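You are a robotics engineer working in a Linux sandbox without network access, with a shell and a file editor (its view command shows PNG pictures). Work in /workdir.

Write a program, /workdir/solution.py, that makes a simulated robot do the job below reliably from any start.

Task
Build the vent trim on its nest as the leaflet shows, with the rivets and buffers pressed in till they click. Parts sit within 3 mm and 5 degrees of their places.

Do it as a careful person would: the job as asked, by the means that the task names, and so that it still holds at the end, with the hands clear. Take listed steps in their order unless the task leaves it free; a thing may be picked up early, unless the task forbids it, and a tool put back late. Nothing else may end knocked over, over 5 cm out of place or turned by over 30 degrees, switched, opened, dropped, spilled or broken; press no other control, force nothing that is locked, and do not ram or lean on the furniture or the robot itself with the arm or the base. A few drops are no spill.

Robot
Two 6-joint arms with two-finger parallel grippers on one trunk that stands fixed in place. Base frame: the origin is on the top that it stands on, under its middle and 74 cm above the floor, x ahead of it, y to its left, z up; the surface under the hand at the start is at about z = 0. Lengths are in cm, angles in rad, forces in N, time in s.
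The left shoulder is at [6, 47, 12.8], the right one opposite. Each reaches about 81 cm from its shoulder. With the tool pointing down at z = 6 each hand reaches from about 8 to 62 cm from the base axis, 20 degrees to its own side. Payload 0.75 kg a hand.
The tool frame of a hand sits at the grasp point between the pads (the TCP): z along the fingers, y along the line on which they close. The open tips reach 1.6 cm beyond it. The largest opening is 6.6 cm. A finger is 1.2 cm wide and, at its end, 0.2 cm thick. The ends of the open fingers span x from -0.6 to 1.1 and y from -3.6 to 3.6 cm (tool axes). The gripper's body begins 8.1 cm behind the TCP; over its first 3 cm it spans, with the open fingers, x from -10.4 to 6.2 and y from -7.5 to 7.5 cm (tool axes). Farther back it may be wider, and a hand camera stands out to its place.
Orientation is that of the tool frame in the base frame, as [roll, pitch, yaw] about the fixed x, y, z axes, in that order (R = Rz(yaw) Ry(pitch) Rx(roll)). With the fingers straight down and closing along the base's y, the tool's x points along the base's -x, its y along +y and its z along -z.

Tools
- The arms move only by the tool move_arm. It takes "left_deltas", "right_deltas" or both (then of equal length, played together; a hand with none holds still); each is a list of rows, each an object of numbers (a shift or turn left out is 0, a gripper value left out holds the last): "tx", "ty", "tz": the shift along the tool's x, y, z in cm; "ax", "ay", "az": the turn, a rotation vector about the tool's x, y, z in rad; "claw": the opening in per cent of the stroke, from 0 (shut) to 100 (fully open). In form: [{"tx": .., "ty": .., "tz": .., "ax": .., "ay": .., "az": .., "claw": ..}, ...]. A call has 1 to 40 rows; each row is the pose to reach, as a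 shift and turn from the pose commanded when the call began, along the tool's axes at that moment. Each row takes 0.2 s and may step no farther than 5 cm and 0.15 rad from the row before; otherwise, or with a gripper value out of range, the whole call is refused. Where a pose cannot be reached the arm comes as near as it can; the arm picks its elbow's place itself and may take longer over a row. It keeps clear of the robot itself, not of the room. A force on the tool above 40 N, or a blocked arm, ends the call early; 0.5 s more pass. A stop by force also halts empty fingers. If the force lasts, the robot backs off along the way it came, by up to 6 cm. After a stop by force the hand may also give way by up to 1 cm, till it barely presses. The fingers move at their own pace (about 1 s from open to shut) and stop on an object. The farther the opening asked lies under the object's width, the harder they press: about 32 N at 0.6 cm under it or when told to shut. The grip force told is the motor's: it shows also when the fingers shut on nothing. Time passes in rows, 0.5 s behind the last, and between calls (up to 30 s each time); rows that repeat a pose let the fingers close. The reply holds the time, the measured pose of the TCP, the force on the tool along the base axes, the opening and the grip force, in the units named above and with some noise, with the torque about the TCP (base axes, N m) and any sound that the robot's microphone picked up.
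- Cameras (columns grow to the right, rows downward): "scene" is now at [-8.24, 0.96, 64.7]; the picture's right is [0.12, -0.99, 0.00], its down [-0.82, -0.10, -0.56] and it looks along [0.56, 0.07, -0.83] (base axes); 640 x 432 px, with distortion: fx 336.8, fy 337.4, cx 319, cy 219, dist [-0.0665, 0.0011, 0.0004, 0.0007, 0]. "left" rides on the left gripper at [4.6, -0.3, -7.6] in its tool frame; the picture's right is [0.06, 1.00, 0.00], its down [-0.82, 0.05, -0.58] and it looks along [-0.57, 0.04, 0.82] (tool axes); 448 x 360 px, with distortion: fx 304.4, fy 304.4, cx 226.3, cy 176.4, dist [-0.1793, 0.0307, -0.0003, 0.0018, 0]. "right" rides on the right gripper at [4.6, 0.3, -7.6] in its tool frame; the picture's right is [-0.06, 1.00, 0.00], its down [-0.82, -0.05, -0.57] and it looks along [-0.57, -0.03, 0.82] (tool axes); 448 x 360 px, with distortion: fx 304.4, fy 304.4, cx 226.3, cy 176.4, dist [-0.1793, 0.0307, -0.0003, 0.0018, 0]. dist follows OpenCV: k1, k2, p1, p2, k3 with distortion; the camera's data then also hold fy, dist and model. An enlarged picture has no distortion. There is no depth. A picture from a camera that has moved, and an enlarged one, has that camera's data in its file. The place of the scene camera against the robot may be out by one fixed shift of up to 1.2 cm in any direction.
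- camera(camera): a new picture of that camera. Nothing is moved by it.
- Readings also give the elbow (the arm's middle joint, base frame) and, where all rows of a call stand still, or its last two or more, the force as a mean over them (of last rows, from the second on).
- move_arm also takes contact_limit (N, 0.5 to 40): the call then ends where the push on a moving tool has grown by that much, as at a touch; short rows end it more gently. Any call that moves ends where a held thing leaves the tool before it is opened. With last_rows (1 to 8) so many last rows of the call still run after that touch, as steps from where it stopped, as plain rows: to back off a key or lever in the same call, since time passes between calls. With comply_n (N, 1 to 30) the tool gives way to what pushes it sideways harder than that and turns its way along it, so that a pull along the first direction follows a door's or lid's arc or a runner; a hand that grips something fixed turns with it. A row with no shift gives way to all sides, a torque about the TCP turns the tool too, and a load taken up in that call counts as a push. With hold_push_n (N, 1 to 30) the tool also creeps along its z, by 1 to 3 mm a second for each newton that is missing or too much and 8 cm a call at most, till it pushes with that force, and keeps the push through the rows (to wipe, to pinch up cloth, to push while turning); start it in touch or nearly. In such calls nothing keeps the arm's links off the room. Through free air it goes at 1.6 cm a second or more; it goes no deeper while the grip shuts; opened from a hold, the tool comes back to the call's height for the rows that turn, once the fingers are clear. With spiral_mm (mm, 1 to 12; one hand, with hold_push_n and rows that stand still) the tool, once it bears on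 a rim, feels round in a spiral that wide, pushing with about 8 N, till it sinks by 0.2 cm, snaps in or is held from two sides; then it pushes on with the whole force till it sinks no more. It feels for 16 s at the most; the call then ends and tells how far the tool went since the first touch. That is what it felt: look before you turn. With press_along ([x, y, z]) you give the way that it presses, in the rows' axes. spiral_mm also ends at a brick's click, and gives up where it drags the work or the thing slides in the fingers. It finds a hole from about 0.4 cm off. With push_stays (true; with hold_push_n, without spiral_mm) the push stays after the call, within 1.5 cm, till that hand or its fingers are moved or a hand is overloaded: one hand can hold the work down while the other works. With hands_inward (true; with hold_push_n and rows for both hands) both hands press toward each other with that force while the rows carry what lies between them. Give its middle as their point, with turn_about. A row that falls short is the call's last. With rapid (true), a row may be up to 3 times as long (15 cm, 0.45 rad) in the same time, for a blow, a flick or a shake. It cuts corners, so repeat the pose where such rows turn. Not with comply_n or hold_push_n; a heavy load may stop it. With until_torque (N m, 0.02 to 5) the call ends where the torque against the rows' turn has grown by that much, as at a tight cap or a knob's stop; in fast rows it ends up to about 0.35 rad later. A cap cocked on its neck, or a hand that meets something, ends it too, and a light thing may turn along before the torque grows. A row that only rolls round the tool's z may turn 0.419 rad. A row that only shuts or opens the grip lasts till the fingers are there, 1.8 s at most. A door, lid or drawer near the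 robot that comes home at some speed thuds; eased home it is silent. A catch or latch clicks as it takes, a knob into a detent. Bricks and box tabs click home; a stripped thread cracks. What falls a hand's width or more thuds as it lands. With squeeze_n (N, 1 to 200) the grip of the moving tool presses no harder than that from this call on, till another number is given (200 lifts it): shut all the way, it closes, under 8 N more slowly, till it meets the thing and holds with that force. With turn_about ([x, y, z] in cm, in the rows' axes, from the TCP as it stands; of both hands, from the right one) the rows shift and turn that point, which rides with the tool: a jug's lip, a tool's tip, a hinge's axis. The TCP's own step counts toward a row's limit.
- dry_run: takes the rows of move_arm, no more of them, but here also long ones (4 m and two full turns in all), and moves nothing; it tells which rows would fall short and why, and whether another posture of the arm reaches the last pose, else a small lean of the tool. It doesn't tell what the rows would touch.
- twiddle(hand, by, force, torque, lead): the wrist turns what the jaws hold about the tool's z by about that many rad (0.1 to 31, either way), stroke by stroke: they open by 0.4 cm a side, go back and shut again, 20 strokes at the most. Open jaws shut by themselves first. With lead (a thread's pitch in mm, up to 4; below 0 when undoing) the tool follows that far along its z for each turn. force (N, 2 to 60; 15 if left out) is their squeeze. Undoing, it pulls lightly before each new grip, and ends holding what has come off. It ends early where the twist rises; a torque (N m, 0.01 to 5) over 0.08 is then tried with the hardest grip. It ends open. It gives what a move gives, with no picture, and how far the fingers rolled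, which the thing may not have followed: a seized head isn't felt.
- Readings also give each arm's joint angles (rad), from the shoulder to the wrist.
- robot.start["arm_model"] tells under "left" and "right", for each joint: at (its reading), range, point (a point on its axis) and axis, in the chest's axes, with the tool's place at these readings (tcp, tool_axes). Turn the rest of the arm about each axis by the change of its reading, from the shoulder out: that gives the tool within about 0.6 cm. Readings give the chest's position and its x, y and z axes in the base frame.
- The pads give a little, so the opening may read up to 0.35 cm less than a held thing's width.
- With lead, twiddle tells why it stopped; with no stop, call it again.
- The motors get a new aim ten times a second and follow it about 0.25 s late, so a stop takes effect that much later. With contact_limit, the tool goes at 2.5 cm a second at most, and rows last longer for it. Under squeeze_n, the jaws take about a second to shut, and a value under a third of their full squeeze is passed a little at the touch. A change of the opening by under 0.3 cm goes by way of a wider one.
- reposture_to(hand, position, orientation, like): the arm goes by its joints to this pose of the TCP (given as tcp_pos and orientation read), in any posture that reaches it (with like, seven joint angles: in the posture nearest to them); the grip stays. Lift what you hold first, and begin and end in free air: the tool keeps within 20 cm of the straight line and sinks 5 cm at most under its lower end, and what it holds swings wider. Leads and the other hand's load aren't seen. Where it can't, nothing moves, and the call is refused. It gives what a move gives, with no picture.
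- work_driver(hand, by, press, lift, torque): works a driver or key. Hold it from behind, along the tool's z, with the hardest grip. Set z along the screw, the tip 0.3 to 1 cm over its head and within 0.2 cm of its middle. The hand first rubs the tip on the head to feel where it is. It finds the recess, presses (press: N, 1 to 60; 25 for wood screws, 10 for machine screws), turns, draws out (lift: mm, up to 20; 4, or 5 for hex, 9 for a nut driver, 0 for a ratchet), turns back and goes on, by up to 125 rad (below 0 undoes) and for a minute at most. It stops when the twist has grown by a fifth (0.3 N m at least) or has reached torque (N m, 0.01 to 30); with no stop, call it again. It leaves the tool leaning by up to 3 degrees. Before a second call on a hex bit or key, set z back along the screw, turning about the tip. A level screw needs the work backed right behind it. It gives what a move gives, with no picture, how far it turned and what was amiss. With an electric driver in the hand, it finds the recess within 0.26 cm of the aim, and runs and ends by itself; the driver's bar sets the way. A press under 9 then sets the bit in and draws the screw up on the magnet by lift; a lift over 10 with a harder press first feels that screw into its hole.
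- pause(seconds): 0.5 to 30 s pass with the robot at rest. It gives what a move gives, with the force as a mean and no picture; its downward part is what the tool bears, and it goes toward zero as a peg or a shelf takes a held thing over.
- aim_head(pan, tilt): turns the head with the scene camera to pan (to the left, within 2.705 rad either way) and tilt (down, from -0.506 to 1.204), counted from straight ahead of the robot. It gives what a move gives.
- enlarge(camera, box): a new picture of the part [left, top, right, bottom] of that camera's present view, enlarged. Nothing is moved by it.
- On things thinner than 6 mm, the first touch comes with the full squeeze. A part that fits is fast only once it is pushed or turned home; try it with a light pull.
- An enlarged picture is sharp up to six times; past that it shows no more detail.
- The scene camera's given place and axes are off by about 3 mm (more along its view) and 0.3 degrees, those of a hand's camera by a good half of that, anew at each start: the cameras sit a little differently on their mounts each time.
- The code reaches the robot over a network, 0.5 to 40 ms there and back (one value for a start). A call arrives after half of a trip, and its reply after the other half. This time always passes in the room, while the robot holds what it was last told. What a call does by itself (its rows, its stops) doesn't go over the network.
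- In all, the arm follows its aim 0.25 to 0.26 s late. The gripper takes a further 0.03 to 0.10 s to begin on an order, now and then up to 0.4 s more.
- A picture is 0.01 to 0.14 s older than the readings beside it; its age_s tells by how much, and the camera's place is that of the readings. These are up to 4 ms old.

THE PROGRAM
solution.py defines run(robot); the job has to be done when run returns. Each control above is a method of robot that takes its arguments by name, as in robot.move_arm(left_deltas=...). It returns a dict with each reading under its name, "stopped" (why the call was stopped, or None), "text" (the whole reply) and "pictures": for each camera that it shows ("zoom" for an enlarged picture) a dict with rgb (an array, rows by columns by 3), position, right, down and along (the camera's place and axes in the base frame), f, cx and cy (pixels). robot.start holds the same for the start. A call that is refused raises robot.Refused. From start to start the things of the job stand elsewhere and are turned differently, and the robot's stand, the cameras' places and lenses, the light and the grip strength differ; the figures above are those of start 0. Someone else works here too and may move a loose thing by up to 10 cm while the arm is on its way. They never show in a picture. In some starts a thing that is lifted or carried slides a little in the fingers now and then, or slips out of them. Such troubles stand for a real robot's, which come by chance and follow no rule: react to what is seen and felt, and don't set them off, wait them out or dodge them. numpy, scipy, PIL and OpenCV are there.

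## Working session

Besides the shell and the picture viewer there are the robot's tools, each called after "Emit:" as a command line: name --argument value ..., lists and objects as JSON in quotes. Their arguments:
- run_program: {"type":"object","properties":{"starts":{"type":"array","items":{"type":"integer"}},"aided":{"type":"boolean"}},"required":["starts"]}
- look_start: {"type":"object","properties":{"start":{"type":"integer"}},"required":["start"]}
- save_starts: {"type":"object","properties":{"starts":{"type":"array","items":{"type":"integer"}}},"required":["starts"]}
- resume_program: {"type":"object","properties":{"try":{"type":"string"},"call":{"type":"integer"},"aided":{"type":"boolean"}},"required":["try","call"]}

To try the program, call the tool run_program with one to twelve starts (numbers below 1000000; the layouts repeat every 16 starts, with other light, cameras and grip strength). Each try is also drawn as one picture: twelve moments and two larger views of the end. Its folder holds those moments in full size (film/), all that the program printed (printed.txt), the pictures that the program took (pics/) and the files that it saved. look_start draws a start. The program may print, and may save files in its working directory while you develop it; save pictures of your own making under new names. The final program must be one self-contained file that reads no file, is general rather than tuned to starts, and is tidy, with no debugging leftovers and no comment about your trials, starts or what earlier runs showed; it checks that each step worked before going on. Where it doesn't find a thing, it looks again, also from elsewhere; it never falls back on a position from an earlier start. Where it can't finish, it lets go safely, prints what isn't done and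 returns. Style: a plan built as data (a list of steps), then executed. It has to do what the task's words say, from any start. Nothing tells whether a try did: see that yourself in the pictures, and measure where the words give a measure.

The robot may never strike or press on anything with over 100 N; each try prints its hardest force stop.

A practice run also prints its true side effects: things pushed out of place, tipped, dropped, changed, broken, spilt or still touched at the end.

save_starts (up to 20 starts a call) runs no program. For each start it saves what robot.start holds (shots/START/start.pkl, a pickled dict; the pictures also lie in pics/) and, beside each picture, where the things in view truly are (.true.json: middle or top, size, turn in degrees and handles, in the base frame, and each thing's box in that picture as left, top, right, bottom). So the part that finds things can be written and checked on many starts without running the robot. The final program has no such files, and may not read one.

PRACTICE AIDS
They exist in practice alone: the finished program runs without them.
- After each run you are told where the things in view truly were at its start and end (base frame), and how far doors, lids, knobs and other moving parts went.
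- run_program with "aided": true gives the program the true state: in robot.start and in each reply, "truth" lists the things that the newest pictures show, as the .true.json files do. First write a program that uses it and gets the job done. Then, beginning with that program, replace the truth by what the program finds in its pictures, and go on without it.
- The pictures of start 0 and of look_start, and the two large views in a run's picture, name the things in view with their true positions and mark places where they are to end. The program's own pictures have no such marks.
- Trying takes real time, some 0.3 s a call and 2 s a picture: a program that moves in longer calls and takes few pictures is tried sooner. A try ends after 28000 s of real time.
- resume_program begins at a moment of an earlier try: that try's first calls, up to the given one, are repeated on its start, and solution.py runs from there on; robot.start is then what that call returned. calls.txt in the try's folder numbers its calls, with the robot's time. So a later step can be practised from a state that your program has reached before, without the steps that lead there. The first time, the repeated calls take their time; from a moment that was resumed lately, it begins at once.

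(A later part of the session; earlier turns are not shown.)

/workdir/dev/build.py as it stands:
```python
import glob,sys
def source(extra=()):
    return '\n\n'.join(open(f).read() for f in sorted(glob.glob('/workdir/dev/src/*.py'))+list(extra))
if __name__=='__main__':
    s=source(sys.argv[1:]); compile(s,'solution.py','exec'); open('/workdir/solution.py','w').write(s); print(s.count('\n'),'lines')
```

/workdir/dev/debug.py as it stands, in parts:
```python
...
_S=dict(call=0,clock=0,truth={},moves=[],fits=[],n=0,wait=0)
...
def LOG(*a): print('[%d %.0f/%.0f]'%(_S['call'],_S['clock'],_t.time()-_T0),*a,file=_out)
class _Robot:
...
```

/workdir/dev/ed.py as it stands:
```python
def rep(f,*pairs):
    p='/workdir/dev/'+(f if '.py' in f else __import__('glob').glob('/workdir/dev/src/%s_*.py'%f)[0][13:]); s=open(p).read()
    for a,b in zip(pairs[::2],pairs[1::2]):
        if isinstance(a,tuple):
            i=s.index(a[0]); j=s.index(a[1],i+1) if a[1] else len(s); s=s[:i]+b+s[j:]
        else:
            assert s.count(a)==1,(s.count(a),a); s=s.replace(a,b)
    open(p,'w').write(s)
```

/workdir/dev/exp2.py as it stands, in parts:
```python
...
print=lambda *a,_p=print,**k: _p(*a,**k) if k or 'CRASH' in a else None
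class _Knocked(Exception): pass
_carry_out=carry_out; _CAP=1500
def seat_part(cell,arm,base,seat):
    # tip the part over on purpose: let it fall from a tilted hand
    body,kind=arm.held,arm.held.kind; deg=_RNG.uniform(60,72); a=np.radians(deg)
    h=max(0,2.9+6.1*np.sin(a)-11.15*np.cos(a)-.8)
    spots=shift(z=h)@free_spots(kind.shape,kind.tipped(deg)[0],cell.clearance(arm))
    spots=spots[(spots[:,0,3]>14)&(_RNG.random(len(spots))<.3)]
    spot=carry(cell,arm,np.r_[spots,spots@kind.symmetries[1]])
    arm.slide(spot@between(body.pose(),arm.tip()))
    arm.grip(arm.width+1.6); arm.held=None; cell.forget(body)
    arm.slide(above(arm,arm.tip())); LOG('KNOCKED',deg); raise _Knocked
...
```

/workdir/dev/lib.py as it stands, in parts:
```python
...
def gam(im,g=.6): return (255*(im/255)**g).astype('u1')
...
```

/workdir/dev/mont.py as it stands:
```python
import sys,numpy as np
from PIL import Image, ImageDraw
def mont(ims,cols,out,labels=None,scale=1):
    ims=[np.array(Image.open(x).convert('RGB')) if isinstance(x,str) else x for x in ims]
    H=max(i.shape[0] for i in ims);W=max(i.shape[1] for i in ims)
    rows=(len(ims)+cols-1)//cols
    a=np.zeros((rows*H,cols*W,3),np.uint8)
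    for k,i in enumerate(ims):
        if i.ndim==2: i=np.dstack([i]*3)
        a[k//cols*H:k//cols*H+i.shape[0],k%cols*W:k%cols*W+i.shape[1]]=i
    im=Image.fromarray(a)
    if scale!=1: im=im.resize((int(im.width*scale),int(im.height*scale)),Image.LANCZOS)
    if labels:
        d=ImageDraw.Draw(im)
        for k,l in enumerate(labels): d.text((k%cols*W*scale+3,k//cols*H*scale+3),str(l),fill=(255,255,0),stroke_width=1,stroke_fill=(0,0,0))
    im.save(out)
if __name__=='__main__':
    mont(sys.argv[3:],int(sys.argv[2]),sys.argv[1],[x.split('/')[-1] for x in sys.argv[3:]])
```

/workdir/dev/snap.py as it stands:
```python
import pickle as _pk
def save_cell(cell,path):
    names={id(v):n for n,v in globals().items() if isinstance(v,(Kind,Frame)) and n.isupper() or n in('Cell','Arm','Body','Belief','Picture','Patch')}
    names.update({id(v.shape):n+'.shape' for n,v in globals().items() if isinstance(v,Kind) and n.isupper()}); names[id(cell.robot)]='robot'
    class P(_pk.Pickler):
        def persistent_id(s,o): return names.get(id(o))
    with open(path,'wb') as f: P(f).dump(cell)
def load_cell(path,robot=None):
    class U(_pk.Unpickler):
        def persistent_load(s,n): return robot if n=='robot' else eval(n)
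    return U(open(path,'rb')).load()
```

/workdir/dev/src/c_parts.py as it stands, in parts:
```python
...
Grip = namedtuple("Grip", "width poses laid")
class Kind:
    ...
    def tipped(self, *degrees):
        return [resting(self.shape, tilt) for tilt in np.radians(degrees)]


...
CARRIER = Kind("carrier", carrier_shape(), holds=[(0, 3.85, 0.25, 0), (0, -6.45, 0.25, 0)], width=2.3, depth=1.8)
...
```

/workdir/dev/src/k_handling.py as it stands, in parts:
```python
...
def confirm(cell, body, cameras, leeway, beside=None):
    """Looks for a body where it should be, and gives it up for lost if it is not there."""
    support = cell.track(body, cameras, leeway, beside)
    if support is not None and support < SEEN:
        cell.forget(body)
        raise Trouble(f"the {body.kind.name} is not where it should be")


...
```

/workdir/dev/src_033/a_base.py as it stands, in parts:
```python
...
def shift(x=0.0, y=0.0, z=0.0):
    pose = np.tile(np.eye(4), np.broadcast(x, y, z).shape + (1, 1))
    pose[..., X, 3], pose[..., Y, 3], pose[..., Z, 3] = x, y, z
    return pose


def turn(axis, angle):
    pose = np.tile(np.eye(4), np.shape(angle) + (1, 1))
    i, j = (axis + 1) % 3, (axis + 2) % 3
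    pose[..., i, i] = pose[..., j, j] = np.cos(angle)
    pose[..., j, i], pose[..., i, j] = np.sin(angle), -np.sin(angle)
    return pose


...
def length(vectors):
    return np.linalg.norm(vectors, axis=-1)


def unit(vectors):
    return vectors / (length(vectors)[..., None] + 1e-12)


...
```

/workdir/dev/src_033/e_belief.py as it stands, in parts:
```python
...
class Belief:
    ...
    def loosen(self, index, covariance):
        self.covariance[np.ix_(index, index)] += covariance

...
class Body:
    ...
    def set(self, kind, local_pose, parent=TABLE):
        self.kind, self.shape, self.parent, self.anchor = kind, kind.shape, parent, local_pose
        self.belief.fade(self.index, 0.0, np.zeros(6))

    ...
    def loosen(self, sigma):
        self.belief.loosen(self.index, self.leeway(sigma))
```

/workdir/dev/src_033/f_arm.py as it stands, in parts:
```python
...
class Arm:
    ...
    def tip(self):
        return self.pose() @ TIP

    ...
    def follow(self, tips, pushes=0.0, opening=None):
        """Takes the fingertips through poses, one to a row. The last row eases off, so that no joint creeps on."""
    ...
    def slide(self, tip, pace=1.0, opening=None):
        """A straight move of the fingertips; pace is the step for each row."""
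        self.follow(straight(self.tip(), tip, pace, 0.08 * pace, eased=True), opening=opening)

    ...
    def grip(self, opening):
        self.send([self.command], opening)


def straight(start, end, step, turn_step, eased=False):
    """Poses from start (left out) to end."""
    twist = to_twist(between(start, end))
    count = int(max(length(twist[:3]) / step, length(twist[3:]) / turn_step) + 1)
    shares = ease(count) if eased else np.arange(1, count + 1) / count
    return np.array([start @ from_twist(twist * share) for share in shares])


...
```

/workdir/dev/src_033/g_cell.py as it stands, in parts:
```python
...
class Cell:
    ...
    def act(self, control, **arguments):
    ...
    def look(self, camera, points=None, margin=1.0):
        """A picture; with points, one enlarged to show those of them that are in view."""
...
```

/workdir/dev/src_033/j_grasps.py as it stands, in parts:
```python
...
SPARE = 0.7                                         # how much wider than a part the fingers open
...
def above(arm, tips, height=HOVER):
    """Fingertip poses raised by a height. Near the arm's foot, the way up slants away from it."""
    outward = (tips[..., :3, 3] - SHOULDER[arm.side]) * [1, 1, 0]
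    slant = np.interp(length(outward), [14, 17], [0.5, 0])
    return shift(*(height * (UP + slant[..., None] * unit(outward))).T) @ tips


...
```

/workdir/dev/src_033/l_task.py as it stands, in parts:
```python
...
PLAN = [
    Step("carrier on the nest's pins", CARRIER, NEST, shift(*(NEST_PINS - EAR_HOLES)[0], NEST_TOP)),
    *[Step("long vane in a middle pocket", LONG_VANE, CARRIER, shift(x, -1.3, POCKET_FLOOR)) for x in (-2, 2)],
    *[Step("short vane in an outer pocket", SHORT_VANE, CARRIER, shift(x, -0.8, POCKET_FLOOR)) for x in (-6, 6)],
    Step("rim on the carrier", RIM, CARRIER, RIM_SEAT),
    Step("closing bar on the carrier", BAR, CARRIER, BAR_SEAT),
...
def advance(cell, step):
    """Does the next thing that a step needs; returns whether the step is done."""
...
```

Emit:
run_program --starts '[208,209,210]' --aided true

```text
start 208: the program ran to its end; ended at 261 s after 139 calls; force stops 0; side effects: vt carrier is still touched; picture: runs/034_start208/film.png
truly, at the start (base frame, cm): trim carrier middle [26.3, 42.0, 0.9], turned 85.0 degrees; red rim middle [55.7, 39.4, 0.6], turned 116.0 degrees; closing bar middle [16.7, 15.0, 0.6], turned -178.0 degrees; short vane middle [34.8, -36.9, 0.8], turned 5.0 degrees; long vane middle [57.1, -32.1, 0.8], turned 144.0 degrees; long vane middle [15.4, -24.3, 0.8], turned 123.0 degrees; short vane middle [14.0, -6.3, 0.8], turned 114.0 degrees; push rivet middle [24.5, -18.6, 0.5], turned 179.0 degrees; push rivet middle [34.3, -19.0, 0.5], turned -125.0 degrees; push rivet middle [27.8, -31.3, 0.5], turned -48.0 degrees; push rivet middle [31.0, -23.5, 0.5], turned 47.0 degrees; push rivet middle [45.2, -16.2, 0.5], turned 43.0 degrees; push rivet middle [22.5, 1.3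, 0.5], turned 91.0 degrees; rubber buffer middle [20.5, -37.5, 1.2], turned 62.0 degrees; rubber buffer middle [32.4, -28.9, 1.2], turned -20.0 degrees; rivet holder middle [42.0, -29.0, 0.8], turned -90.0 degrees
truly, at the end (base frame, cm): trim carrier middle [26.1, 42.1, 4.3], turned 86.0 degrees; red rim middle [55.7, 39.4, 0.6], turned 116.0 degrees; closing bar middle [16.7, 15.0, 0.6], turned -178.0 degrees; short vane middle [34.8, -36.9, 0.8], turned 5.0 degrees; long vane middle [57.1, -32.1, 0.8], turned 144.0 degrees; long vane middle [15.4, -24.3, 0.8], turned 123.0 degrees; short vane middle [14.0, -6.3, 0.8], turned 114.0 degrees; push rivet middle [24.5, -18.6, 0.5], turned 179.0 degrees; push rivet middle [34.3, -19.0, 0.5], turned -125.0 degrees; push rivet middle [27.8, -31.3, 0.5], turned -48.0 degrees; push rivet middle [31.0, -23.5, 0.5], turned 47.0 degrees; push rivet middle [45.2, -16.2, 0.5], turned 43.0 degrees; push rivet middle [22.5, 1.3, 0.5], turned 91.0 degrees; rubber buffer middle [20.5, -37.5, 1.2], turned 62.0 degrees; rubber buffer middle [32.4, -28.9, 1.2], turned -20.0 degrees; rivet holder middle [42.0, -29.0, 0.8], turned -90.0 degrees
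CRASH                  ~~~^^^^^^^^^^^
  File "solution.py", line 2085, in advance
    seat_part(cell, move.arm, base, step.seat)
    ~~~~~~~~~^^^^^^^^^^^^^^^^^^^^^^^^^^^^^^^^^
  File "solution.py", line 2295, in seat_part
    spot=carry(cell,arm,np.r_[spots,spots@kind.symmetries[1]])
                                          ~~~~~~~~~~~~~~~^^^
IndexError: index 1 is out of bounds for axis 0 with size 1

start 209: the program ran to its end; ended at 273 s after 150 calls; force stops 0; side effects: vt carrier is still touched; picture: runs/034_start209/film.png
truly, at the start (base frame, cm): trim carrier middle [25.5, 36.6, 0.9], turned 112.0 degrees; red rim middle [50.7, 27.8, 0.6], turned -108.0 degrees; closing bar middle [16.9, 10.4, 0.6], turned 37.0 degrees; short vane middle [12.0, -2.8, 0.8], turned 172.0 degrees; long vane middle [52.1, -42.6, 0.8], turned -96.0 degrees; long vane middle [11.6, -23.6, 0.8], turned 102.0 degrees; short vane middle [7.4, -30.5, 0.8], turned 105.0 degrees; push rivet middle [25.9, -20.5, 0.5], turned -84.0 degrees; push rivet middle [22.9, -12.1, 0.5], turned -162.0 degrees; push rivet middle [32.4, -25.0, 0.5], turned -166.0 degrees; push rivet middle [42.6, -21.7, 0.5], turned 175.0 degrees; push rivet middle [51.2, 8.1, 0.5], turned -154.0 degrees; push rivet middle [30.9, -33.4, 0.5], turned 134.0 degrees; rubber buffer middle [31.4, -38.3, 1.2], turned -82.0 degrees; rubber buffer middle [37.4, -40.5, 1.2], turned -30.0 degrees; rivet holder middle [46.3, -25.3, 0.8], turned -106.0 degrees
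truly, at the end (base frame, cm): trim carrier middle [25.7, 36.7, 4.4], turned 111.0 degrees; red rim middle [50.7, 27.8, 0.6], turned -108.0 degrees; closing bar middle [16.9, 10.4, 0.6], turned 37.0 degrees; short vane middle [12.0, -2.8, 0.8], turned 172.0 degrees; long vane middle [52.1, -42.6, 0.8], turned -96.0 degrees; long vane middle [11.6, -23.6, 0.8], turned 102.0 degrees; short vane middle [7.4, -30.5, 0.8], turned 105.0 degrees; push rivet middle [25.9, -20.5, 0.5], turned -84.0 degrees; push rivet middle [22.9, -12.1, 0.5], turned -162.0 degrees; push rivet middle [32.4, -25.0, 0.5], turned -166.0 degrees; push rivet middle [42.6, -21.7, 0.5], turned 175.0 degrees; push rivet middle [51.2, 8.1, 0.5], turned -154.0 degrees; push rivet middle [30.9, -33.4, 0.5], turned 134.0 degrees; rubber buffer middle [31.4, -38.3, 1.2], turned -82.0 degrees; rubber buffer middle [37.4, -40.5, 1.2], turned -30.0 degrees; rivet holder middle [46.3, -25.3, 0.8], turned -106.0 degrees
CRASH                  ~~~^^^^^^^^^^^
  File "solution.py", line 2085, in advance
    seat_part(cell, move.arm, base, step.seat)
    ~~~~~~~~~^^^^^^^^^^^^^^^^^^^^^^^^^^^^^^^^^
  File "solution.py", line 2295, in seat_part
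    spot=carry(cell,arm,np.r_[spots,spots@kind.symmetries[1]])
                                          ~~~~~~~~~~~~~~~^^^
IndexError: index 1 is out of bounds for axis 0 with size 1

start 210: the program ran to its end; ended at 257 s after 140 calls; force stops 0; side effects: vt carrier is still touched; picture: runs/034_start210/film.png
truly, at the start (base frame, cm): trim carrier middle [16.4, 26.0, 0.9], turned 28.0 degrees; red rim middle [41.4, 49.6, 0.6], turned -99.0 degrees; closing bar middle [11.1, 0.2, 0.6], turned -92.0 degrees; short vane middle [21.4, -14.1, 0.8], turned -108.0 degrees; long vane middle [25.9, -31.7, 0.8], turned 89.0 degrees; long vane middle [50.3, -35.5, 0.8], turned 30.0 degrees; short vane middle [22.4, -40.5, 0.8], turned 121.0 degrees; push rivet middle [23.5, -24.3, 0.5], turned 169.0 degrees; push rivet middle [45.6, -17.8, 0.5], turned -168.0 degrees; push rivet middle [13.0, -25.8, 0.5], turned -34.0 degrees; push rivet middle [47.0, -27.5, 0.5], turned -108.0 degrees; push rivet middle [46.9, -2.3, 0.5], turned 6.0 degrees; push rivet middle [36.5, -37.2, 0.5], turned -71.0 degrees; rubber buffer middle [42.9, -5.2, 1.2], turned -137.0 degrees; rubber buffer middle [38.8, -13.6, 0.7], turned 179.0 degrees; rivet holder middle [37.0, -24.0, 0.8], turned -90.0 degrees
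truly, at the end (base frame, cm): trim carrier middle [16.3, 25.9, 4.3], turned 28.0 degrees; red rim middle [41.4, 49.6, 0.6], turned -99.0 degrees; closing bar middle [11.1, 0.2, 0.6], turned -92.0 degrees; short vane middle [21.4, -14.1, 0.8], turned -108.0 degrees; long vane middle [25.9, -31.7, 0.8], turned 89.0 degrees; long vane middle [50.3, -35.5, 0.8], turned 30.0 degrees; short vane middle [22.4, -40.5, 0.8], turned 121.0 degrees; push rivet middle [23.5, -24.3, 0.5], turned 169.0 degrees; push rivet middle [45.6, -17.8, 0.5], turned -168.0 degrees; push rivet middle [13.0, -25.8, 0.5], turned -34.0 degrees; push rivet middle [47.0, -27.5, 0.5], turned -108.0 degrees; push rivet middle [46.9, -2.3, 0.5], turned 6.0 degrees; push rivet middle [36.5, -37.2, 0.5], turned -71.0 degrees; rubber buffer middle [42.9, -5.2, 1.2], turned -137.0 degrees; rubber buffer middle [38.8, -13.6, 0.7], turned 179.0 degrees; rivet holder middle [37.0, -24.0, 0.8], turned -90.0 degrees
CRASH                  ~~~^^^^^^^^^^^
  File "solution.py", line 2085, in advance
    seat_part(cell, move.arm, base, step.seat)
    ~~~~~~~~~^^^^^^^^^^^^^^^^^^^^^^^^^^^^^^^^^
  File "solution.py", line 2295, in seat_part
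    spot=carry(cell,arm,np.r_[spots,spots@kind.symmetries[1]])
                                          ~~~~~~~~~~~~~~~^^^
IndexError: index 1 is out of bounds for axis 0 with size 1
```

```bash
cd /workdir/dev; python3 - <<'E'
from ed import rep
rep('exp2.py','_carry_out=carry_out;','_carry_out=carry_out; _seat=seat_part;','''    # tip the part''','''    if arm.held.kind is CARRIER: return _seat(cell,arm,base,seat)
    # tip the part''')
E
python3 build.py snap.py debug.py exp2.py
```

```text
2309 lines
```

Emit:
run_program --starts '[208,209,211]' --aided true

```text
start 208: the program ran to its end; ended at 1348 s after 650 calls; force stops 0; side effects: none; picture: runs/035_start208/film.png
truly, at the start (base frame, cm): trim carrier middle [26.3, 42.0, 0.9], turned 85.0 degrees; red rim middle [55.7, 39.4, 0.6], turned 116.0 degrees; closing bar middle [16.7, 15.0, 0.6], turned -178.0 degrees; short vane middle [34.8, -36.9, 0.8], turned 5.0 degrees; long vane middle [57.1, -32.1, 0.8], turned 144.0 degrees; long vane middle [15.4, -24.3, 0.8], turned 123.0 degrees; short vane middle [14.0, -6.3, 0.8], turned 114.0 degrees; push rivet middle [24.5, -18.6, 0.5], turned 179.0 degrees; push rivet middle [34.3, -19.0, 0.5], turned -125.0 degrees; push rivet middle [27.8, -31.3, 0.5], turned -48.0 degrees; push rivet middle [31.0, -23.5, 0.5], turned 47.0 degrees; push rivet middle [45.2, -16.2, 0.5], turned 43.0 degrees; push rivet middle [22.5, 1.3, 0.5], turned 91.0 degrees; rubber buffer middle [20.5, -37.5, 1.2], turned 62.0 degrees; rubber buffer middle [32.4, -28.9, 1.2], turned -20.0 degrees; rivet holder middle [42.0, -29.0, 0.8], turned -90.0 degrees
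truly, at the end (base frame, cm): trim carrier middle [37.2, 1.0, 2.1], turned -90.0 degrees; red rim middle [55.7, 39.4, 0.6], turned 116.0 degrees; closing bar middle [16.7, 15.0, 0.6], turned -178.0 degrees; short vane middle [34.8, -36.9, 0.8], turned 5.0 degrees; long vane middle [57.1, -32.1, 0.8], turned 144.0 degrees; long vane middle [15.8, 5.3, 0.8], turned -109.0 degrees; short vane middle [21.3, 7.9, 0.8], turned 180.0 degrees; push rivet middle [24.5, -18.6, 0.5], turned 179.0 degrees; push rivet middle [34.3, -19.0, 0.5], turned -125.0 degrees; push rivet middle [27.8, -31.3, 0.5], turned -48.0 degrees; push rivet middle [31.0, -23.5, 0.5], turned 47.0 degrees; push rivet middle [45.2, -16.2, 0.5], turned 43.0 degrees; push rivet middle [22.5, 1.3, 0.5], turned 91.0 degrees; rubber buffer middle [20.5, -37.5, 1.2], turned 62.0 degrees; rubber buffer middle [32.4, -28.9, 1.2], turned -20.0 degrees; rivet holder middle [42.0, -29.0, 0.8], turned -90.0 degrees
CRASH tation=angles.tolist(), like=self.posture)
                  ^^^^^^^^^^^^^^^^^^^^^^^^^^^^^^^^^^^^^^^^^^^^^^^
  File "solution.py", line 1077, in act
    reply = getattr(self.robot, control)(**arguments)
  File "solution.py", line 2176, in g
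    if _t.time()-_T0>_CAP or _S['call']>1800: raise SystemError('cap')
                                              ^^^^^^^^^^^^^^^^^^^^^^^^
SystemError: cap

start 209: the program ran to its end; ended at 1034 s after 524 calls; force stops 0; side effects: none; picture: runs/035_start209/film.png
truly, at the start (base frame, cm): trim carrier middle [25.5, 36.6, 0.9], turned 112.0 degrees; red rim middle [50.7, 27.8, 0.6], turned -108.0 degrees; closing bar middle [16.9, 10.4, 0.6], turned 37.0 degrees; short vane middle [12.0, -2.8, 0.8], turned 172.0 degrees; long vane middle [52.1, -42.6, 0.8], turned -96.0 degrees; long vane middle [11.6, -23.6, 0.8], turned 102.0 degrees; short vane middle [7.4, -30.5, 0.8], turned 105.0 degrees; push rivet middle [25.9, -20.5, 0.5], turned -84.0 degrees; push rivet middle [22.9, -12.1, 0.5], turned -162.0 degrees; push rivet middle [32.4, -25.0, 0.5], turned -166.0 degrees; push rivet middle [42.6, -21.7, 0.5], turned 175.0 degrees; push rivet middle [51.2, 8.1, 0.5], turned -154.0 degrees; push rivet middle [30.9, -33.4, 0.5], turned 134.0 degrees; rubber buffer middle [31.4, -38.3, 1.2], turned -82.0 degrees; rubber buffer middle [37.4, -40.5, 1.2], turned -30.0 degrees; rivet holder middle [46.3, -25.3, 0.8], turned -106.0 degrees
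truly, at the end (base frame, cm): trim carrier middle [37.2, 1.0, 2.1], turned -90.0 degrees; red rim middle [50.7, 27.8, 0.6], turned -108.0 degrees; closing bar middle [7.4, 9.7, 0.8], turned -38.0 degrees; short vane middle [11.8, -2.9, 0.8], turned 172.0 degrees; long vane middle [52.1, -42.6, 0.8], turned -96.0 degrees; long vane middle [24.9, 15.6, 0.7], turned 179.0 degrees; short vane middle [7.4, -30.5, 0.8], turned 105.0 degrees; push rivet middle [25.9, -20.5, 0.5], turned -84.0 degrees; push rivet middle [22.9, -12.1, 0.5], turned -162.0 degrees; push rivet middle [32.4, -25.0, 0.5], turned -166.0 degrees; push rivet middle [42.6, -21.7, 0.5], turned 175.0 degrees; push rivet middle [51.2, 8.1, 0.5], turned -154.0 degrees; push rivet middle [30.9, -33.4, 0.5], turned 134.0 degrees; rubber buffer middle [31.4, -38.3, 1.2], turned -82.0 degrees; rubber buffer middle [37.4, -40.5, 1.2], turned -30.0 degrees; rivet holder middle [46.3, -25.3, 0.8], turned -106.0 degrees

start 211: the program ran to its end; ended at 1338 s after 698 calls; force stops 0; side effects: none; picture: runs/035_start211/film.png
truly, at the start (base frame, cm): trim carrier middle [26.7, 42.3, 0.9], turned -75.0 degrees; red rim middle [52.5, 33.8, 0.6], turned -115.0 degrees; closing bar middle [21.1, 7.8, 0.6], turned -94.0 degrees; short vane middle [29.3, -23.8, 0.8], turned -156.0 degrees; long vane middle [27.8, -37.4, 0.8], turned 44.0 degrees; long vane middle [51.1, 1.5, 0.8], turned -12.0 degrees; short vane middle [39.1, -48.1, 0.8], turned -117.0 degrees; push rivet middle [9.7, -23.2, 0.5], turned 156.0 degrees; push rivet middle [56.9, -31.8, 0.5], turned -112.0 degrees; push rivet middle [27.2, -16.5, 0.5], turned -113.0 degrees; push rivet middle [9.9, -18.0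, 0.5], turned 136.0 degrees; push rivet middle [38.1, -21.6, 0.5], turned -37.0 degrees; push rivet middle [20.3, -10.8, 0.5], turned 30.0 degrees; rubber buffer middle [11.7, -11.9, 1.2], turned -167.0 degrees; rubber buffer middle [17.7, -17.5, 1.2], turned -158.0 degrees; rivet holder middle [41.7, -28.2, 0.8], turned -103.0 degrees
truly, at the end (base frame, cm): trim carrier middle [37.2, 1.0, 2.1], turned -90.0 degrees; red rim middle [52.5, 33.8, 0.6], turned -115.0 degrees; closing bar middle [19.7, 16.7, 0.8], turned 91.0 degrees; short vane middle [29.3, -23.8, 0.8], turned -156.0 degrees; long vane middle [21.5, 9.3, 0.9], turned 5.0 degrees; long vane middle [51.1, 1.5, 0.8], turned -12.0 degrees; short vane middle [39.1, -48.1, 0.8], turned -117.0 degrees; push rivet middle [9.7, -23.2, 0.5], turned 156.0 degrees; push rivet middle [56.9, -31.8, 0.5], turned -112.0 degrees; push rivet middle [27.2, -16.5, 0.5], turned -113.0 degrees; push rivet middle [9.9, -18.0, 0.5], turned 136.0 degrees; push rivet middle [38.1, -21.6, 0.5], turned -37.0 degrees; push rivet middle [20.3, -10.8, 0.5], turned 30.0 degrees; rubber buffer middle [11.7, -11.9, 1.2], turned -167.0 degrees; rubber buffer middle [17.7, -17.5, 1.2], turned -158.0 degrees; rivet holder middle [41.7, -28.2, 0.8], turned -103.0 degrees
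CRASH File "solution.py", line 915, in send
    reply = self.cell.act("move_arm", **{self.side + "_deltas": rows})
  File "solution.py", line 1077, in act
    reply = getattr(self.robot, control)(**arguments)
  File "solution.py", line 2176, in g
    if _t.time()-_T0>_CAP or _S['call']>1800: raise SystemError('cap')
                                              ^^^^^^^^^^^^^^^^^^^^^^^^
SystemError: cap
```

```bash
cd /workdir; cat > dev/rs.py <<'E'
import sys,re,glob
for f in sorted(glob.glob('/workdir/runs/%s_*/out.txt'%sys.argv[1])):
    print(f.split('/')[-2]); out=[]; rel=False; on=False
    for l in open(f):
        c=l.split()[0][1:]
        if 'KNOCKED' in l: out.append('\n K'); on=True
        if not on: continue
        t=re.findall(r'tilt ([\d.]+)',l)
        if '== plan' in l: out.append('| %s plan %s %s%s'%(c,l.split()[5],t[0].split('.')[0],'>' if 'VIA' in l else ''))
        elif '== release' in l: rel=True
        elif 'examined' in l and rel: rel=False; out.append('rel(%s/%s)'%(t[0].split('.')[0],t[-1]))
        elif 'ADOPT' in l: out.append('A(%s/%s)'%(t[0].split('.')[0],t[-1]))
        elif 'NOTHING' in l: out.append('N')
        elif 'TROUBLE' in l: out.append('T%s:%s'%(c,' '.join(l.split()[-4:])))
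        elif 'overview' in l: out.append('OV')
        elif 'STEP FAILED' in l: out.append('FAILED')
    print(' '.join(out))
E
python3 dev/rs.py 035
```

```text
035_start208Traceback (most recent call last):
  File "/workdir/dev/rs.py", line 5, in <module>
    c=l.split()[0][1:]
      ~~~~~~~~~^^^
IndexError: list index out of range
```

```bash
cd /workdir; sed -i "s/        c=l.split()/        if l[0]!='[': continue\n        c=l.split()/" dev/rs.py; python3 dev/rs.py 035
```

```text
035_start208

 K | 179 plan vane 0 
 K A(174/180) | 206 plan vane 174> rel(86/90) | 230 plan vane 86> rel(1/90) T254:where it should be A(89/90) | 258 plan vane 89> rel(1/90) T279:where it should be A(89/90) | 283 plan vane 89> rel(0/90) T304:where it should be A(93/90) | 308 plan vane 93> rel(0/0) | 329 plan vane 0 
 K A(0/0) | 351 plan vane 0 
 K A(89/90) | 373 plan vane 89> T387:now the measured one A(88/90) | 393 plan vane 88> rel(7/90) T414:where it should be A(85/90) | 418 plan vane 85> rel(2/90) T439:where it should be A(86/90) | 443 plan vane 86> rel(0/0) | 464 plan vane 0 
 K A(90/90) | 486 plan vane 90> rel(0/0) | 507 plan vane 0 
 K A(92/90) | 531 plan vane 92> rel(0/90) T554:where it should be A(91/90) | 560 plan vane 91> rel(0/180) T583:where it should be A(175/180) | 589 plan vane 175> rel(90/180) T613:where it should be A(174/180) | 619 plan vane 174> rel(90/180) T642:where it should be A(173/180) | 648 plan vane 173>
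035_start209

 K | 190 plan bar 0 
 K A(88/90) | 217 plan vane 88> T235:the arm fell short | 236 plan vane 0 rel(0/90) T242:where it should be A(90/90) | 249 plan vane 90> rel(4/90) | 275 plan vane 4 T278:where it should be A(91/90) | 283 plan vane 91> rel(5/90) T306:where it should be A(89/90) | 310 plan vane 89> rel(2/90) T331:where it should be A(91/90) | 337 plan vane 91> rel(2/90) | 361 plan vane 2 T364:where it should be A(89/90) | 369 plan vane 89> rel(0/90) T391:where it should be A(89/90) | 396 plan vane 89> rel(0/90) T417:where it should be A(90/90) | 421 plan vane 90> rel(0/90) T444:where it should be A(88/90) | 448 plan vane 88> rel(0/90) T469:where it should be A(88/90) | 474 plan vane 88> rel(0/90) T495:where it should be A(88/90) | 500 plan vane 88> rel(0/90) T521:where it should be FAILED
035_start211

 K | 180 plan bar 0 
 K A(0/0) | 204 plan vane 0 
 K A(95/90) | 227 plan bar 95> rel(1/90) | 249 plan bar 1 T254:where it should be A(89/90) | 259 plan bar 89> rel(0/0) | 283 plan bar 0 
 K A(0/0) | 307 plan vane 0 
 K A(93/90) | 329 plan bar 93> rel(0/0) | 352 plan bar 0 
 K A(0/0) | 375 plan vane 0 
 K A(0/0) | 397 plan bar 0 
 K A(0/0) | 421 plan vane 0 
 K A(88/90) | 445 plan bar 88> rel(0/0) | 469 plan bar 0 
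 K A(88/90) | 491 plan vane 88> rel(0/90) T512:where it should be A(90/90) | 519 plan vane 90> rel(12/13) | 543 plan vane 12 
 K A(0/0) | 565 plan bar 0 
 K A(167/90) | 589 plan vane 167> rel(90/90) T613:where it should be A(158/90) | 617 plan vane 158> T634:badly in the fingers rel(75/90) | 646 plan vane 75> T649:where it should be N A(91/90) | 658 plan vane 91> T671:badly in the fingers rel(90/90) | 682 plan vane 90>
```

```bash
cd /workdir; awk -F'[[ ]' '$2>=404 && $2<=415' runs/035_start209/out.txt | grep -v "see . nest\|sync\|MISS\|   see" | cut -c1-175; grep -B3 "fell short\|measured one" runs/035_start20[89]/out.txt | cut -c1-420; cd dev; cat > exp3.py <<'E'
_SNAP='/workdir/runs/035_start209/snap/396.pkl'
def _peek(cell,arm,body,tag):
    cell.look(arm.side); cell.look('scene',arm.tip()[None,:3,3],4.0)
    t=min((t for t in _S['truth'] if 'vane' in t['name']),key=lambda t:length(arm.tip()[:3,3]-t['centre'])); LOG('PEEK',tag,t['centre'],t['tilt'],'tip',arm.tip()[:3,3])
def release(cell,arm,parent,local_pose,sigma):
    body=arm.held; _peek(cell,arm,body,'held')
    arm.grip(arm.width+.5); _peek(cell,arm,body,'open')
    outward=-unit(arm.tip()[:3,Z]*[1,1,0]); tip=arm.tip()
    for d in (0,.4,.8,1.2,2,3):
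        arm.follow(shift(*np.outer([d,d],outward).T)@tip,1.0); _peek(cell,arm,body,d)
    raise SystemExit
def run(robot):
    try:
        cell=load_cell(_SNAP,_Robot(robot)); advance(cell,PLAN[1])
    except SystemExit: pass
    except BaseException: print(_tb.format_exc()[-900:])
E
python3 build.py snap.py debug.py exp3.py
```

```text
[404 805/1028]   examined long vane 0.74 [24.28 16.22  0.74] tilt 89.7 yaw -0.2 | err [0.22 0.62 0.04] tilt 90
[405 807/1029]   grip l (0.0,) w 1.4 F 21.2
[406 809/1031]   move l 6 to [25.12 16.12  4.18] lean 5 miss [ 0.13 -0.13  0.08] 7.5 mrad F [ 1.1 -2.4  1. ] w 1.4
[407 809/1032]   examined long vane 0.85 [24.51 16.09  4.32] tilt 89.7 yaw -0.1 | err [0.25 0.69 0.03] tilt 90
[407 809/1032] == put_down
[409 813/1036]   move l 9 to [24.09 15.93  4.45] lean 5 miss [ 0.06  0.09 -0.01] 5.6 mrad F [ 0.8 -0.4 -2.1] w 1.4
[410 813/1037]   examined long vane 0.78 [23.61 16.09  3.89] tilt 40.1 yaw -0.4 | err [0.19 0.49 0.06] tilt 40
[411 815/1040]   move l 8 to [24.09 15.92  1.  ] lean 5 miss [ 0.03 -0.01  0.04] 1.1 mrad F [-0.1 -1.3 -1.2] w 1.4
[411 815/1040] == release
[412 816/1041]   grip l (1.9,) w 1.89 F 0.0
[413 821/1045]   move l 18 to [21.18 15.6   1.08] lean 5 miss [0.12 0.04 0.03] 3.1 mrad F [ 0.5 -0.1 -0.9] w 1.89
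[414 823/1046]   move l 6 to [21.3  15.64  4.61] lean 5 miss [ 0.01 -0.02  0.11] 3.5 mrad F [-0.7 -1.  -0.6] w 1.89
runs/035_start208/out.txt-[384 761/955]   examined short vane 0.84 [15.63  7.48  4.14] tilt 88.8 yaw -122.7 | err [-0.27 -0.14 -0.14] tilt 90
runs/035_start208/out.txt-[384 761/955] == put_down
runs/035_start208/out.txt-[385 762/956]    sync l moved [0.02 0.01 0.  ] 1.1s sag [ 0.  0.  1.  0. -2.  1.]
runs/035_start208/out.txt:[386 765/960]    TEXT stopped in row 11 (left hand): the held thing left the tool; the commanded pose is now the measured one
runs/035_start208/out.txt-[387 766/960]    sync l moved [-0.01  0.03 -0.02] 0.7s sag [0. 0. 0. 0. 0. 0.]
runs/035_start208/out.txt:[387 766/960] TROUBLE stopped in row 11 (left hand): the held thing left the tool; the commanded pose is now the measured one
--
runs/035_start209/out.txt-[233 440/578]   grip r (1.9,) w 1.93 F 0.0
runs/035_start209/out.txt-[234 443/581]    TEXT right hand out of reach, approached as far as the arm can: row 12 (row 12: the arm would meet the robot's body; short by 0.3 cm and 0.0 rad)
runs/035_start209/out.txt-[235 444/582]    sync r moved [-0.01  0.05  0.04] 0.7s sag [-0.  0. -1.  1. -0. -2.]
runs/035_start209/out.txt:[235 444/582] TROUBLE the arm fell short
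2300 lines
```

Emit:
resume_program --try "035_start209" --call 396 --aided true

```text
start 209: the program ran to its end; ended at 777 s after 0 calls; force stops 0; side effects: none; picture: runs/036_start209/film.png
truly, at the start (base frame, cm): trim carrier middle [25.5, 36.6, 0.9], turned 112.0 degrees; red rim middle [50.7, 27.8, 0.6], turned -108.0 degrees; closing bar middle [16.9, 10.4, 0.6], turned 37.0 degrees; short vane middle [12.0, -2.8, 0.8], turned 172.0 degrees; long vane middle [52.1, -42.6, 0.8], turned -96.0 degrees; long vane middle [11.6, -23.6, 0.8], turned 102.0 degrees; short vane middle [7.4, -30.5, 0.8], turned 105.0 degrees; push rivet middle [25.9, -20.5, 0.5], turned -84.0 degrees; push rivet middle [22.9, -12.1, 0.5], turned -162.0 degrees; push rivet middle [32.4, -25.0, 0.5], turned -166.0 degrees; push rivet middle [42.6, -21.7, 0.5], turned 175.0 degrees; push rivet middle [51.2, 8.1, 0.5], turned -154.0 degrees; push rivet middle [30.9, -33.4, 0.5], turned 134.0 degrees; rubber buffer middle [31.4, -38.3, 1.2], turned -82.0 degrees; rubber buffer middle [37.4, -40.5, 1.2], turned -30.0 degrees; rivet holder middle [46.3, -25.3, 0.8], turned -106.0 degrees
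truly, at the end (base frame, cm): trim carrier middle [37.2, 1.0, 2.1], turned -90.0 degrees; red rim middle [50.7, 27.8, 0.6], turned -108.0 degrees; closing bar middle [7.4, 9.7, 0.8], turned -38.0 degrees; short vane middle [11.8, -2.9, 0.8], turned 172.0 degrees; long vane middle [52.1, -42.6, 0.8], turned -96.0 degrees; long vane middle [24.8, 15.6, 0.7], turned 180.0 degrees; short vane middle [7.4, -30.5, 0.8], turned 105.0 degrees; push rivet middle [25.9, -20.5, 0.5], turned -84.0 degrees; push rivet middle [22.9, -12.1, 0.5], turned -162.0 degrees; push rivet middle [32.4, -25.0, 0.5], turned -166.0 degrees; push rivet middle [42.6, -21.7, 0.5], turned 175.0 degrees; push rivet middle [51.2, 8.1, 0.5], turned -154.0 degrees; push rivet middle [30.9, -33.4, 0.5], turned 134.0 degrees; rubber buffer middle [31.4, -38.3, 1.2], turned -82.0 degrees; rubber buffer middle [37.4, -40.5, 1.2], turned -30.0 degrees; rivet holder middle [46.3, -25.3, 0.8], turned -106.0 degrees
Traceback (most recent call last):
  File "solution.py", line 2298, in run
    cell=load_cell(_SNAP,_Robot(robot)); advance(cell,PLAN[1])
  File "solution.py", line 2153, in load_cell
    return U(open(path,'rb')).load()
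             ~~~~^^^^^^^^^^^
FileNotFoundError: [Errno 2] No such file or directory: '/workdir/runs/035_start209/snap/396.pkl'
```

```bash
cd /workdir/dev; ls ../runs/035_start209/snap | tr '\n' ' '; S=$(ls ../runs/035_start209/snap | grep '^39'); sed -i "s/396.pkl/$S/; s/; advance(cell,PLAN\[1\])/; cell.act('pause',seconds=.5); advance(cell,PLAN[1])/" exp3.py; python3 build.py snap.py debug.py exp3.py
```

```text
135.pkl 172.pkl 190.pkl 211.pkl 236.pkl 243.pkl 275.pkl 279.pkl 306.pkl 331.pkl 361.pkl 365.pkl 392.pkl 417.pkl 444.pkl 470.pkl 496.pkl 2300 lines
```

Emit:
resume_program --try "035_start209" --call 396 --aided true

```text
start 209: the program ran to its end; ended at 827 s after 45 calls; force stops 0; side effects: none; picture: runs/037_start209/film.png
truly, at the start (base frame, cm): trim carrier middle [25.5, 36.6, 0.9], turned 112.0 degrees; red rim middle [50.7, 27.8, 0.6], turned -108.0 degrees; closing bar middle [16.9, 10.4, 0.6], turned 37.0 degrees; short vane middle [12.0, -2.8, 0.8], turned 172.0 degrees; long vane middle [52.1, -42.6, 0.8], turned -96.0 degrees; long vane middle [11.6, -23.6, 0.8], turned 102.0 degrees; short vane middle [7.4, -30.5, 0.8], turned 105.0 degrees; push rivet middle [25.9, -20.5, 0.5], turned -84.0 degrees; push rivet middle [22.9, -12.1, 0.5], turned -162.0 degrees; push rivet middle [32.4, -25.0, 0.5], turned -166.0 degrees; push rivet middle [42.6, -21.7, 0.5], turned 175.0 degrees; push rivet middle [51.2, 8.1, 0.5], turned -154.0 degrees; push rivet middle [30.9, -33.4, 0.5], turned 134.0 degrees; rubber buffer middle [31.4, -38.3, 1.2], turned -82.0 degrees; rubber buffer middle [37.4, -40.5, 1.2], turned -30.0 degrees; rivet holder middle [46.3, -25.3, 0.8], turned -106.0 degrees
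truly, at the end (base frame, cm): trim carrier middle [37.2, 1.0, 2.1], turned -90.0 degrees; red rim middle [50.7, 27.8, 0.6], turned -108.0 degrees; closing bar middle [7.4, 9.7, 0.8], turned -38.0 degrees; short vane middle [11.8, -2.9, 0.8], turned 172.0 degrees; long vane middle [52.1, -42.6, 0.8], turned -96.0 degrees; long vane middle [24.3, 15.5, 0.7], turned 180.0 degrees; short vane middle [7.4, -30.5, 0.8], turned 105.0 degrees; push rivet middle [25.9, -20.5, 0.5], turned -84.0 degrees; push rivet middle [22.9, -12.1, 0.5], turned -162.0 degrees; push rivet middle [32.4, -25.0, 0.5], turned -166.0 degrees; push rivet middle [42.6, -21.7, 0.5], turned 175.0 degrees; push rivet middle [51.2, 8.1, 0.5], turned -154.0 degrees; push rivet middle [30.9, -33.4, 0.5], turned 134.0 degrees; rubber buffer middle [31.4, -38.3, 1.2], turned -82.0 degrees; rubber buffer middle [37.4, -40.5, 1.2], turned -30.0 degrees; rivet holder middle [46.3, -25.3, 0.8], turned -106.0 degrees
```

```bash
cd /workdir/dev; export OMP_NUM_THREADS=1 OPENBLAS_NUM_THREADS=1; grep PEEK ../runs/037_start209/out.txt; python3 - <<'E'
from lib import *
fs=sorted(glob.glob('/workdir/runs/037_start209/pics/*.png'),key=lambda f:int(f.split('/')[-1].split('_')[0]))[-16:]
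ims=[]
for f in fs[:12]:
    im=gam(cv2.imread(f)[...,::-1])
    if 'zoom' not in f: im=cv2.resize(im[60:200,140:300],(480,420),interpolation=cv2.INTER_CUBIC)
    else: im=im[6:426,80:560]
    ims.append(im)
mont(ims[0:8:2]+ims[1:8:2],4,'/tmp/a.png',['held','open','0','.4']*2,0.85)
E
```

```text
[24 818/45] PEEK held [23.8, 15.5, 1.0] 40 tip [24.06 16.05  0.99]
[27 819/46] PEEK open [24.3, 15.5, 0.7] 90 tip [24.09 15.99  1.05]
[30 820/48] PEEK 0 [24.3, 15.5, 0.7] 90 tip [24.09 15.99  1.04]
[33 822/49] PEEK 0.4 [24.3, 15.5, 0.7] 90 tip [23.88 16.07  1.02]
[36 823/51] PEEK 0.8 [24.3, 15.5, 0.7] 90 tip [23.38 16.07  1.03]
[39 825/52] PEEK 1.2 [24.3, 15.5, 0.7] 90 tip [22.97 16.01  1.04]
[42 826/54] PEEK 2 [24.3, 15.5, 0.7] 90 tip [22.1  15.89  1.05]
[45 827/55] PEEK 3 [24.3, 15.5, 0.7] 90 tip [21.15 15.77  1.04]
```

View /tmp/a.png

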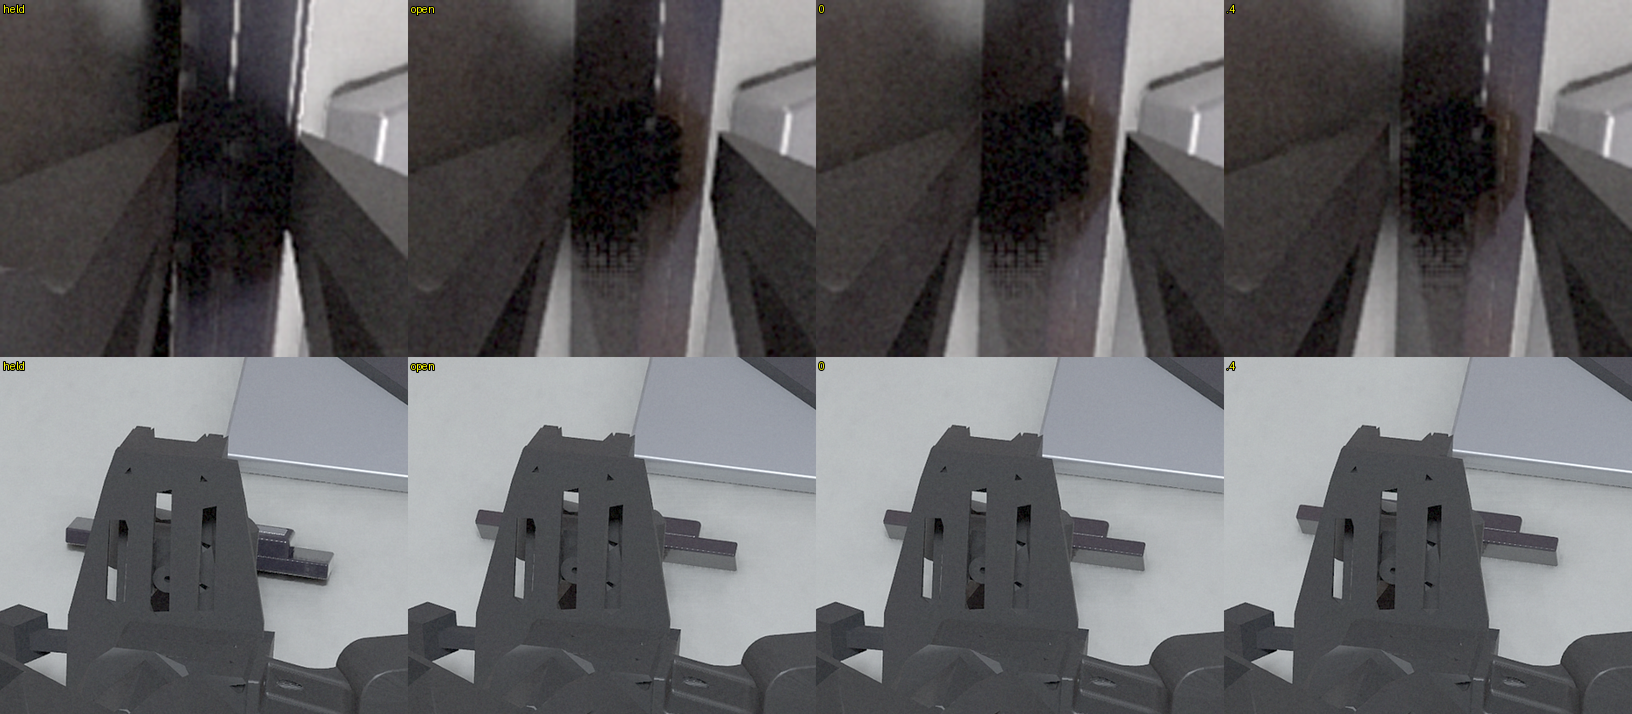

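```bash
cd /workdir/dev; export OMP_NUM_THREADS=1 OPENBLAS_NUM_THREADS=1; python3 - <<'E'
from ed import rep
rep('c',('        for roll, across, higher in','\n\nclass Stud'),'''        for roll, across, tall in ((90, top, width), (180, width, top)):
            rolled = shift(z=top / 2) @ turn(Y, -np.radians(roll)) @ shift(z=0.27 - height - tall / 2)
            self.grips.append(Grip(across, rolled @ self.grips[0].poses, shift(z=ALOFT) @ self.tipped(roll - 51)[0]))
''','''NEST_PINS = ''','''ALOFT = 0.3                                         # the room that a finger under a tipped part needs to open
NEST_PINS = ''')
rep('k',('def release(cell','    arm.slide(above(arm, arm.tip()))\n    confirm(cell, body, all'),'''def roll_off(arm):
    """Sets a tipped part on its edge and draws the lower finger out along the bench; the upper one rolls the part."""
    tip, back = shift(z=-ALOFT - 0.1) @ arm.tip(), -unit(arm.tip()[:3, Z] * [1, 1, 0])
    arm.follow(straight(arm.tip(), tip, 0.1, 0.1), 1.5)
    arm.grip(arm.width + 0.4)
    arm.follow(shift(*np.outer(np.linspace(0, 2.6, 14), back).T) @ tip, 0.5)


def release(cell, arm, parent, local_pose, sigma):
    """Lets the held part go, draws back, and checks that it has come to rest as expected."""
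    body, arm.held = arm.held, None
    body.set(body.kind, local_pose, parent)
    body.loosen(sigma)
    if abs(arm.tip()[Z, Y]) > 0.65:
        roll_off(arm)
    else:
        arm.grip(arm.width + SPARE + 0.1)
'''))
E
cat > exp3.py <<'E'
_SNAP='/workdir/runs/035_start209/snap/392.pkl'; _RNG=np.random.default_rng(1)
def _peek(arm,tag):
    cell=arm.cell; cell.look(arm.side)
    t=min((t for t in _S['truth'] if 'vane' in t['name'] or 'bar' in t['name']),key=lambda t:length(arm.tip()[:3,3]-t['centre'])); LOG('PEEK',tag,t['centre'],t['tilt'],'tip',arm.tip()[:3,3],_S['last'][arm.side+'_contact_force'])
def roll_off(arm):
    tip, back = shift(z=-ALOFT - 0.1) @ arm.tip(), -unit(arm.tip()[:3, Z] * [1, 1, 0]); _peek(arm,'held')
    arm.follow(straight(arm.tip(), tip, 0.1, 0.1), 1.5); _peek(arm,'down')
    arm.grip(arm.width + 0.4); _peek(arm,'open')
    for d in (.4,.8,1.2,1.8,2.6):
        arm.follow(shift(*np.outer([d-.2,d],back).T)@tip,.5); _peek(arm,d)
    raise SystemExit
def run(robot):
    try:
        cell=load_cell(_SNAP,_Robot(robot)); cell.act('pause',seconds=.5); advance(cell,PLAN[1])
    except SystemExit: pass
    except BaseException: print(_tb.format_exc()[-900:])
E
python3 build.py snap.py debug.py exp3.py
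```

```text
2300 lines  File "<stdin>", line 24
    '''))
        ^
SyntaxError: unmatched ')'
```

Emit:
resume_program --try "035_start209" --call 396 --aided true

```text
start 209: the program ran to its end; ended at 825 s after 27 calls; force stops 0; side effects: none; picture: runs/038_start209/film.png
truly, at the start (base frame, cm): trim carrier middle [25.5, 36.6, 0.9], turned 112.0 degrees; red rim middle [50.7, 27.8, 0.6], turned -108.0 degrees; closing bar middle [16.9, 10.4, 0.6], turned 37.0 degrees; short vane middle [12.0, -2.8, 0.8], turned 172.0 degrees; long vane middle [52.1, -42.6, 0.8], turned -96.0 degrees; long vane middle [11.6, -23.6, 0.8], turned 102.0 degrees; short vane middle [7.4, -30.5, 0.8], turned 105.0 degrees; push rivet middle [25.9, -20.5, 0.5], turned -84.0 degrees; push rivet middle [22.9, -12.1, 0.5], turned -162.0 degrees; push rivet middle [32.4, -25.0, 0.5], turned -166.0 degrees; push rivet middle [42.6, -21.7, 0.5], turned 175.0 degrees; push rivet middle [51.2, 8.1, 0.5], turned -154.0 degrees; push rivet middle [30.9, -33.4, 0.5], turned 134.0 degrees; rubber buffer middle [31.4, -38.3, 1.2], turned -82.0 degrees; rubber buffer middle [37.4, -40.5, 1.2], turned -30.0 degrees; rivet holder middle [46.3, -25.3, 0.8], turned -106.0 degrees
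truly, at the end (base frame, cm): trim carrier middle [37.2, 1.0, 2.1], turned -90.0 degrees; red rim middle [50.7, 27.8, 0.6], turned -108.0 degrees; closing bar middle [7.4, 9.7, 0.8], turned -38.0 degrees; short vane middle [11.8, -2.9, 0.8], turned 172.0 degrees; long vane middle [52.1, -42.6, 0.8], turned -96.0 degrees; long vane middle [24.7, 15.5, 0.7], turned 179.0 degrees; short vane middle [7.4, -30.5, 0.8], turned 105.0 degrees; push rivet middle [25.9, -20.5, 0.5], turned -84.0 degrees; push rivet middle [22.9, -12.1, 0.5], turned -162.0 degrees; push rivet middle [32.4, -25.0, 0.5], turned -166.0 degrees; push rivet middle [42.6, -21.7, 0.5], turned 175.0 degrees; push rivet middle [51.2, 8.1, 0.5], turned -154.0 degrees; push rivet middle [30.9, -33.4, 0.5], turned 134.0 degrees; rubber buffer middle [31.4, -38.3, 1.2], turned -82.0 degrees; rubber buffer middle [37.4, -40.5, 1.2], turned -30.0 degrees; rivet holder middle [46.3, -25.3, 0.8], turned -106.0 degrees
*a,**k: f(old,*a,**k)
                       ~^^^^^^^^^^^^
  File "solution.py", line 2250, in _
    return old(*a,**k)
  File "solution.py", line 1921, in put_down
    release(cell, arm, TABLE, shift(*(body.pose() - rest)[:2, 3]) @ rest, RESTING)
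    ~~~~~~~^^^^^^^^^^^^^^^^^^^^^^^^^^^^^^^^^^^^^^^^^^^^^^^^^^^^^^^^^^^^^^^^^^^^^^^
  File "solution.py", line 2192, in <lambda>
    new=lambda *a,**k: f(old,*a,**k)
                       ~^^^^^^^^^^^^
  File "solution.py", line 2250, in _
    return old(*a,**k)
  File "solution.py", line 1910, in release
    confirm(cell, body, all_cameras(arm), ASKEW, None if parent is TABLE else parent)
    ~~~~~~~^^^^^^^^^^^^^^^^^^^^^^^^^^^^^^^^^^^^^^^^^^^^^^^^^^^^^^^^^^^^^^^^^^^^^^^^^^
  File "solution.py", line 1821, in confirm
    raise Trouble(f"the {body.kind.name} is not where it should be")
<run_path>.Trouble: the long vane is not where it should be
```

```bash
cd /workdir/dev; grep "PEEK\|plan\|TROUBLE" ../runs/038_start209/out.txt
```

```text
[5 780/19] == plan long vane cost 8.9 left w 1.5 lean 5 at [24.29 16.32  0.75] tilt 90.0 yaw -0.0 VIA [23.59 16.    0.43] tilt 40.0 yaw 0.0
[27 825/75] TROUBLE the long vane is not where it should be
```

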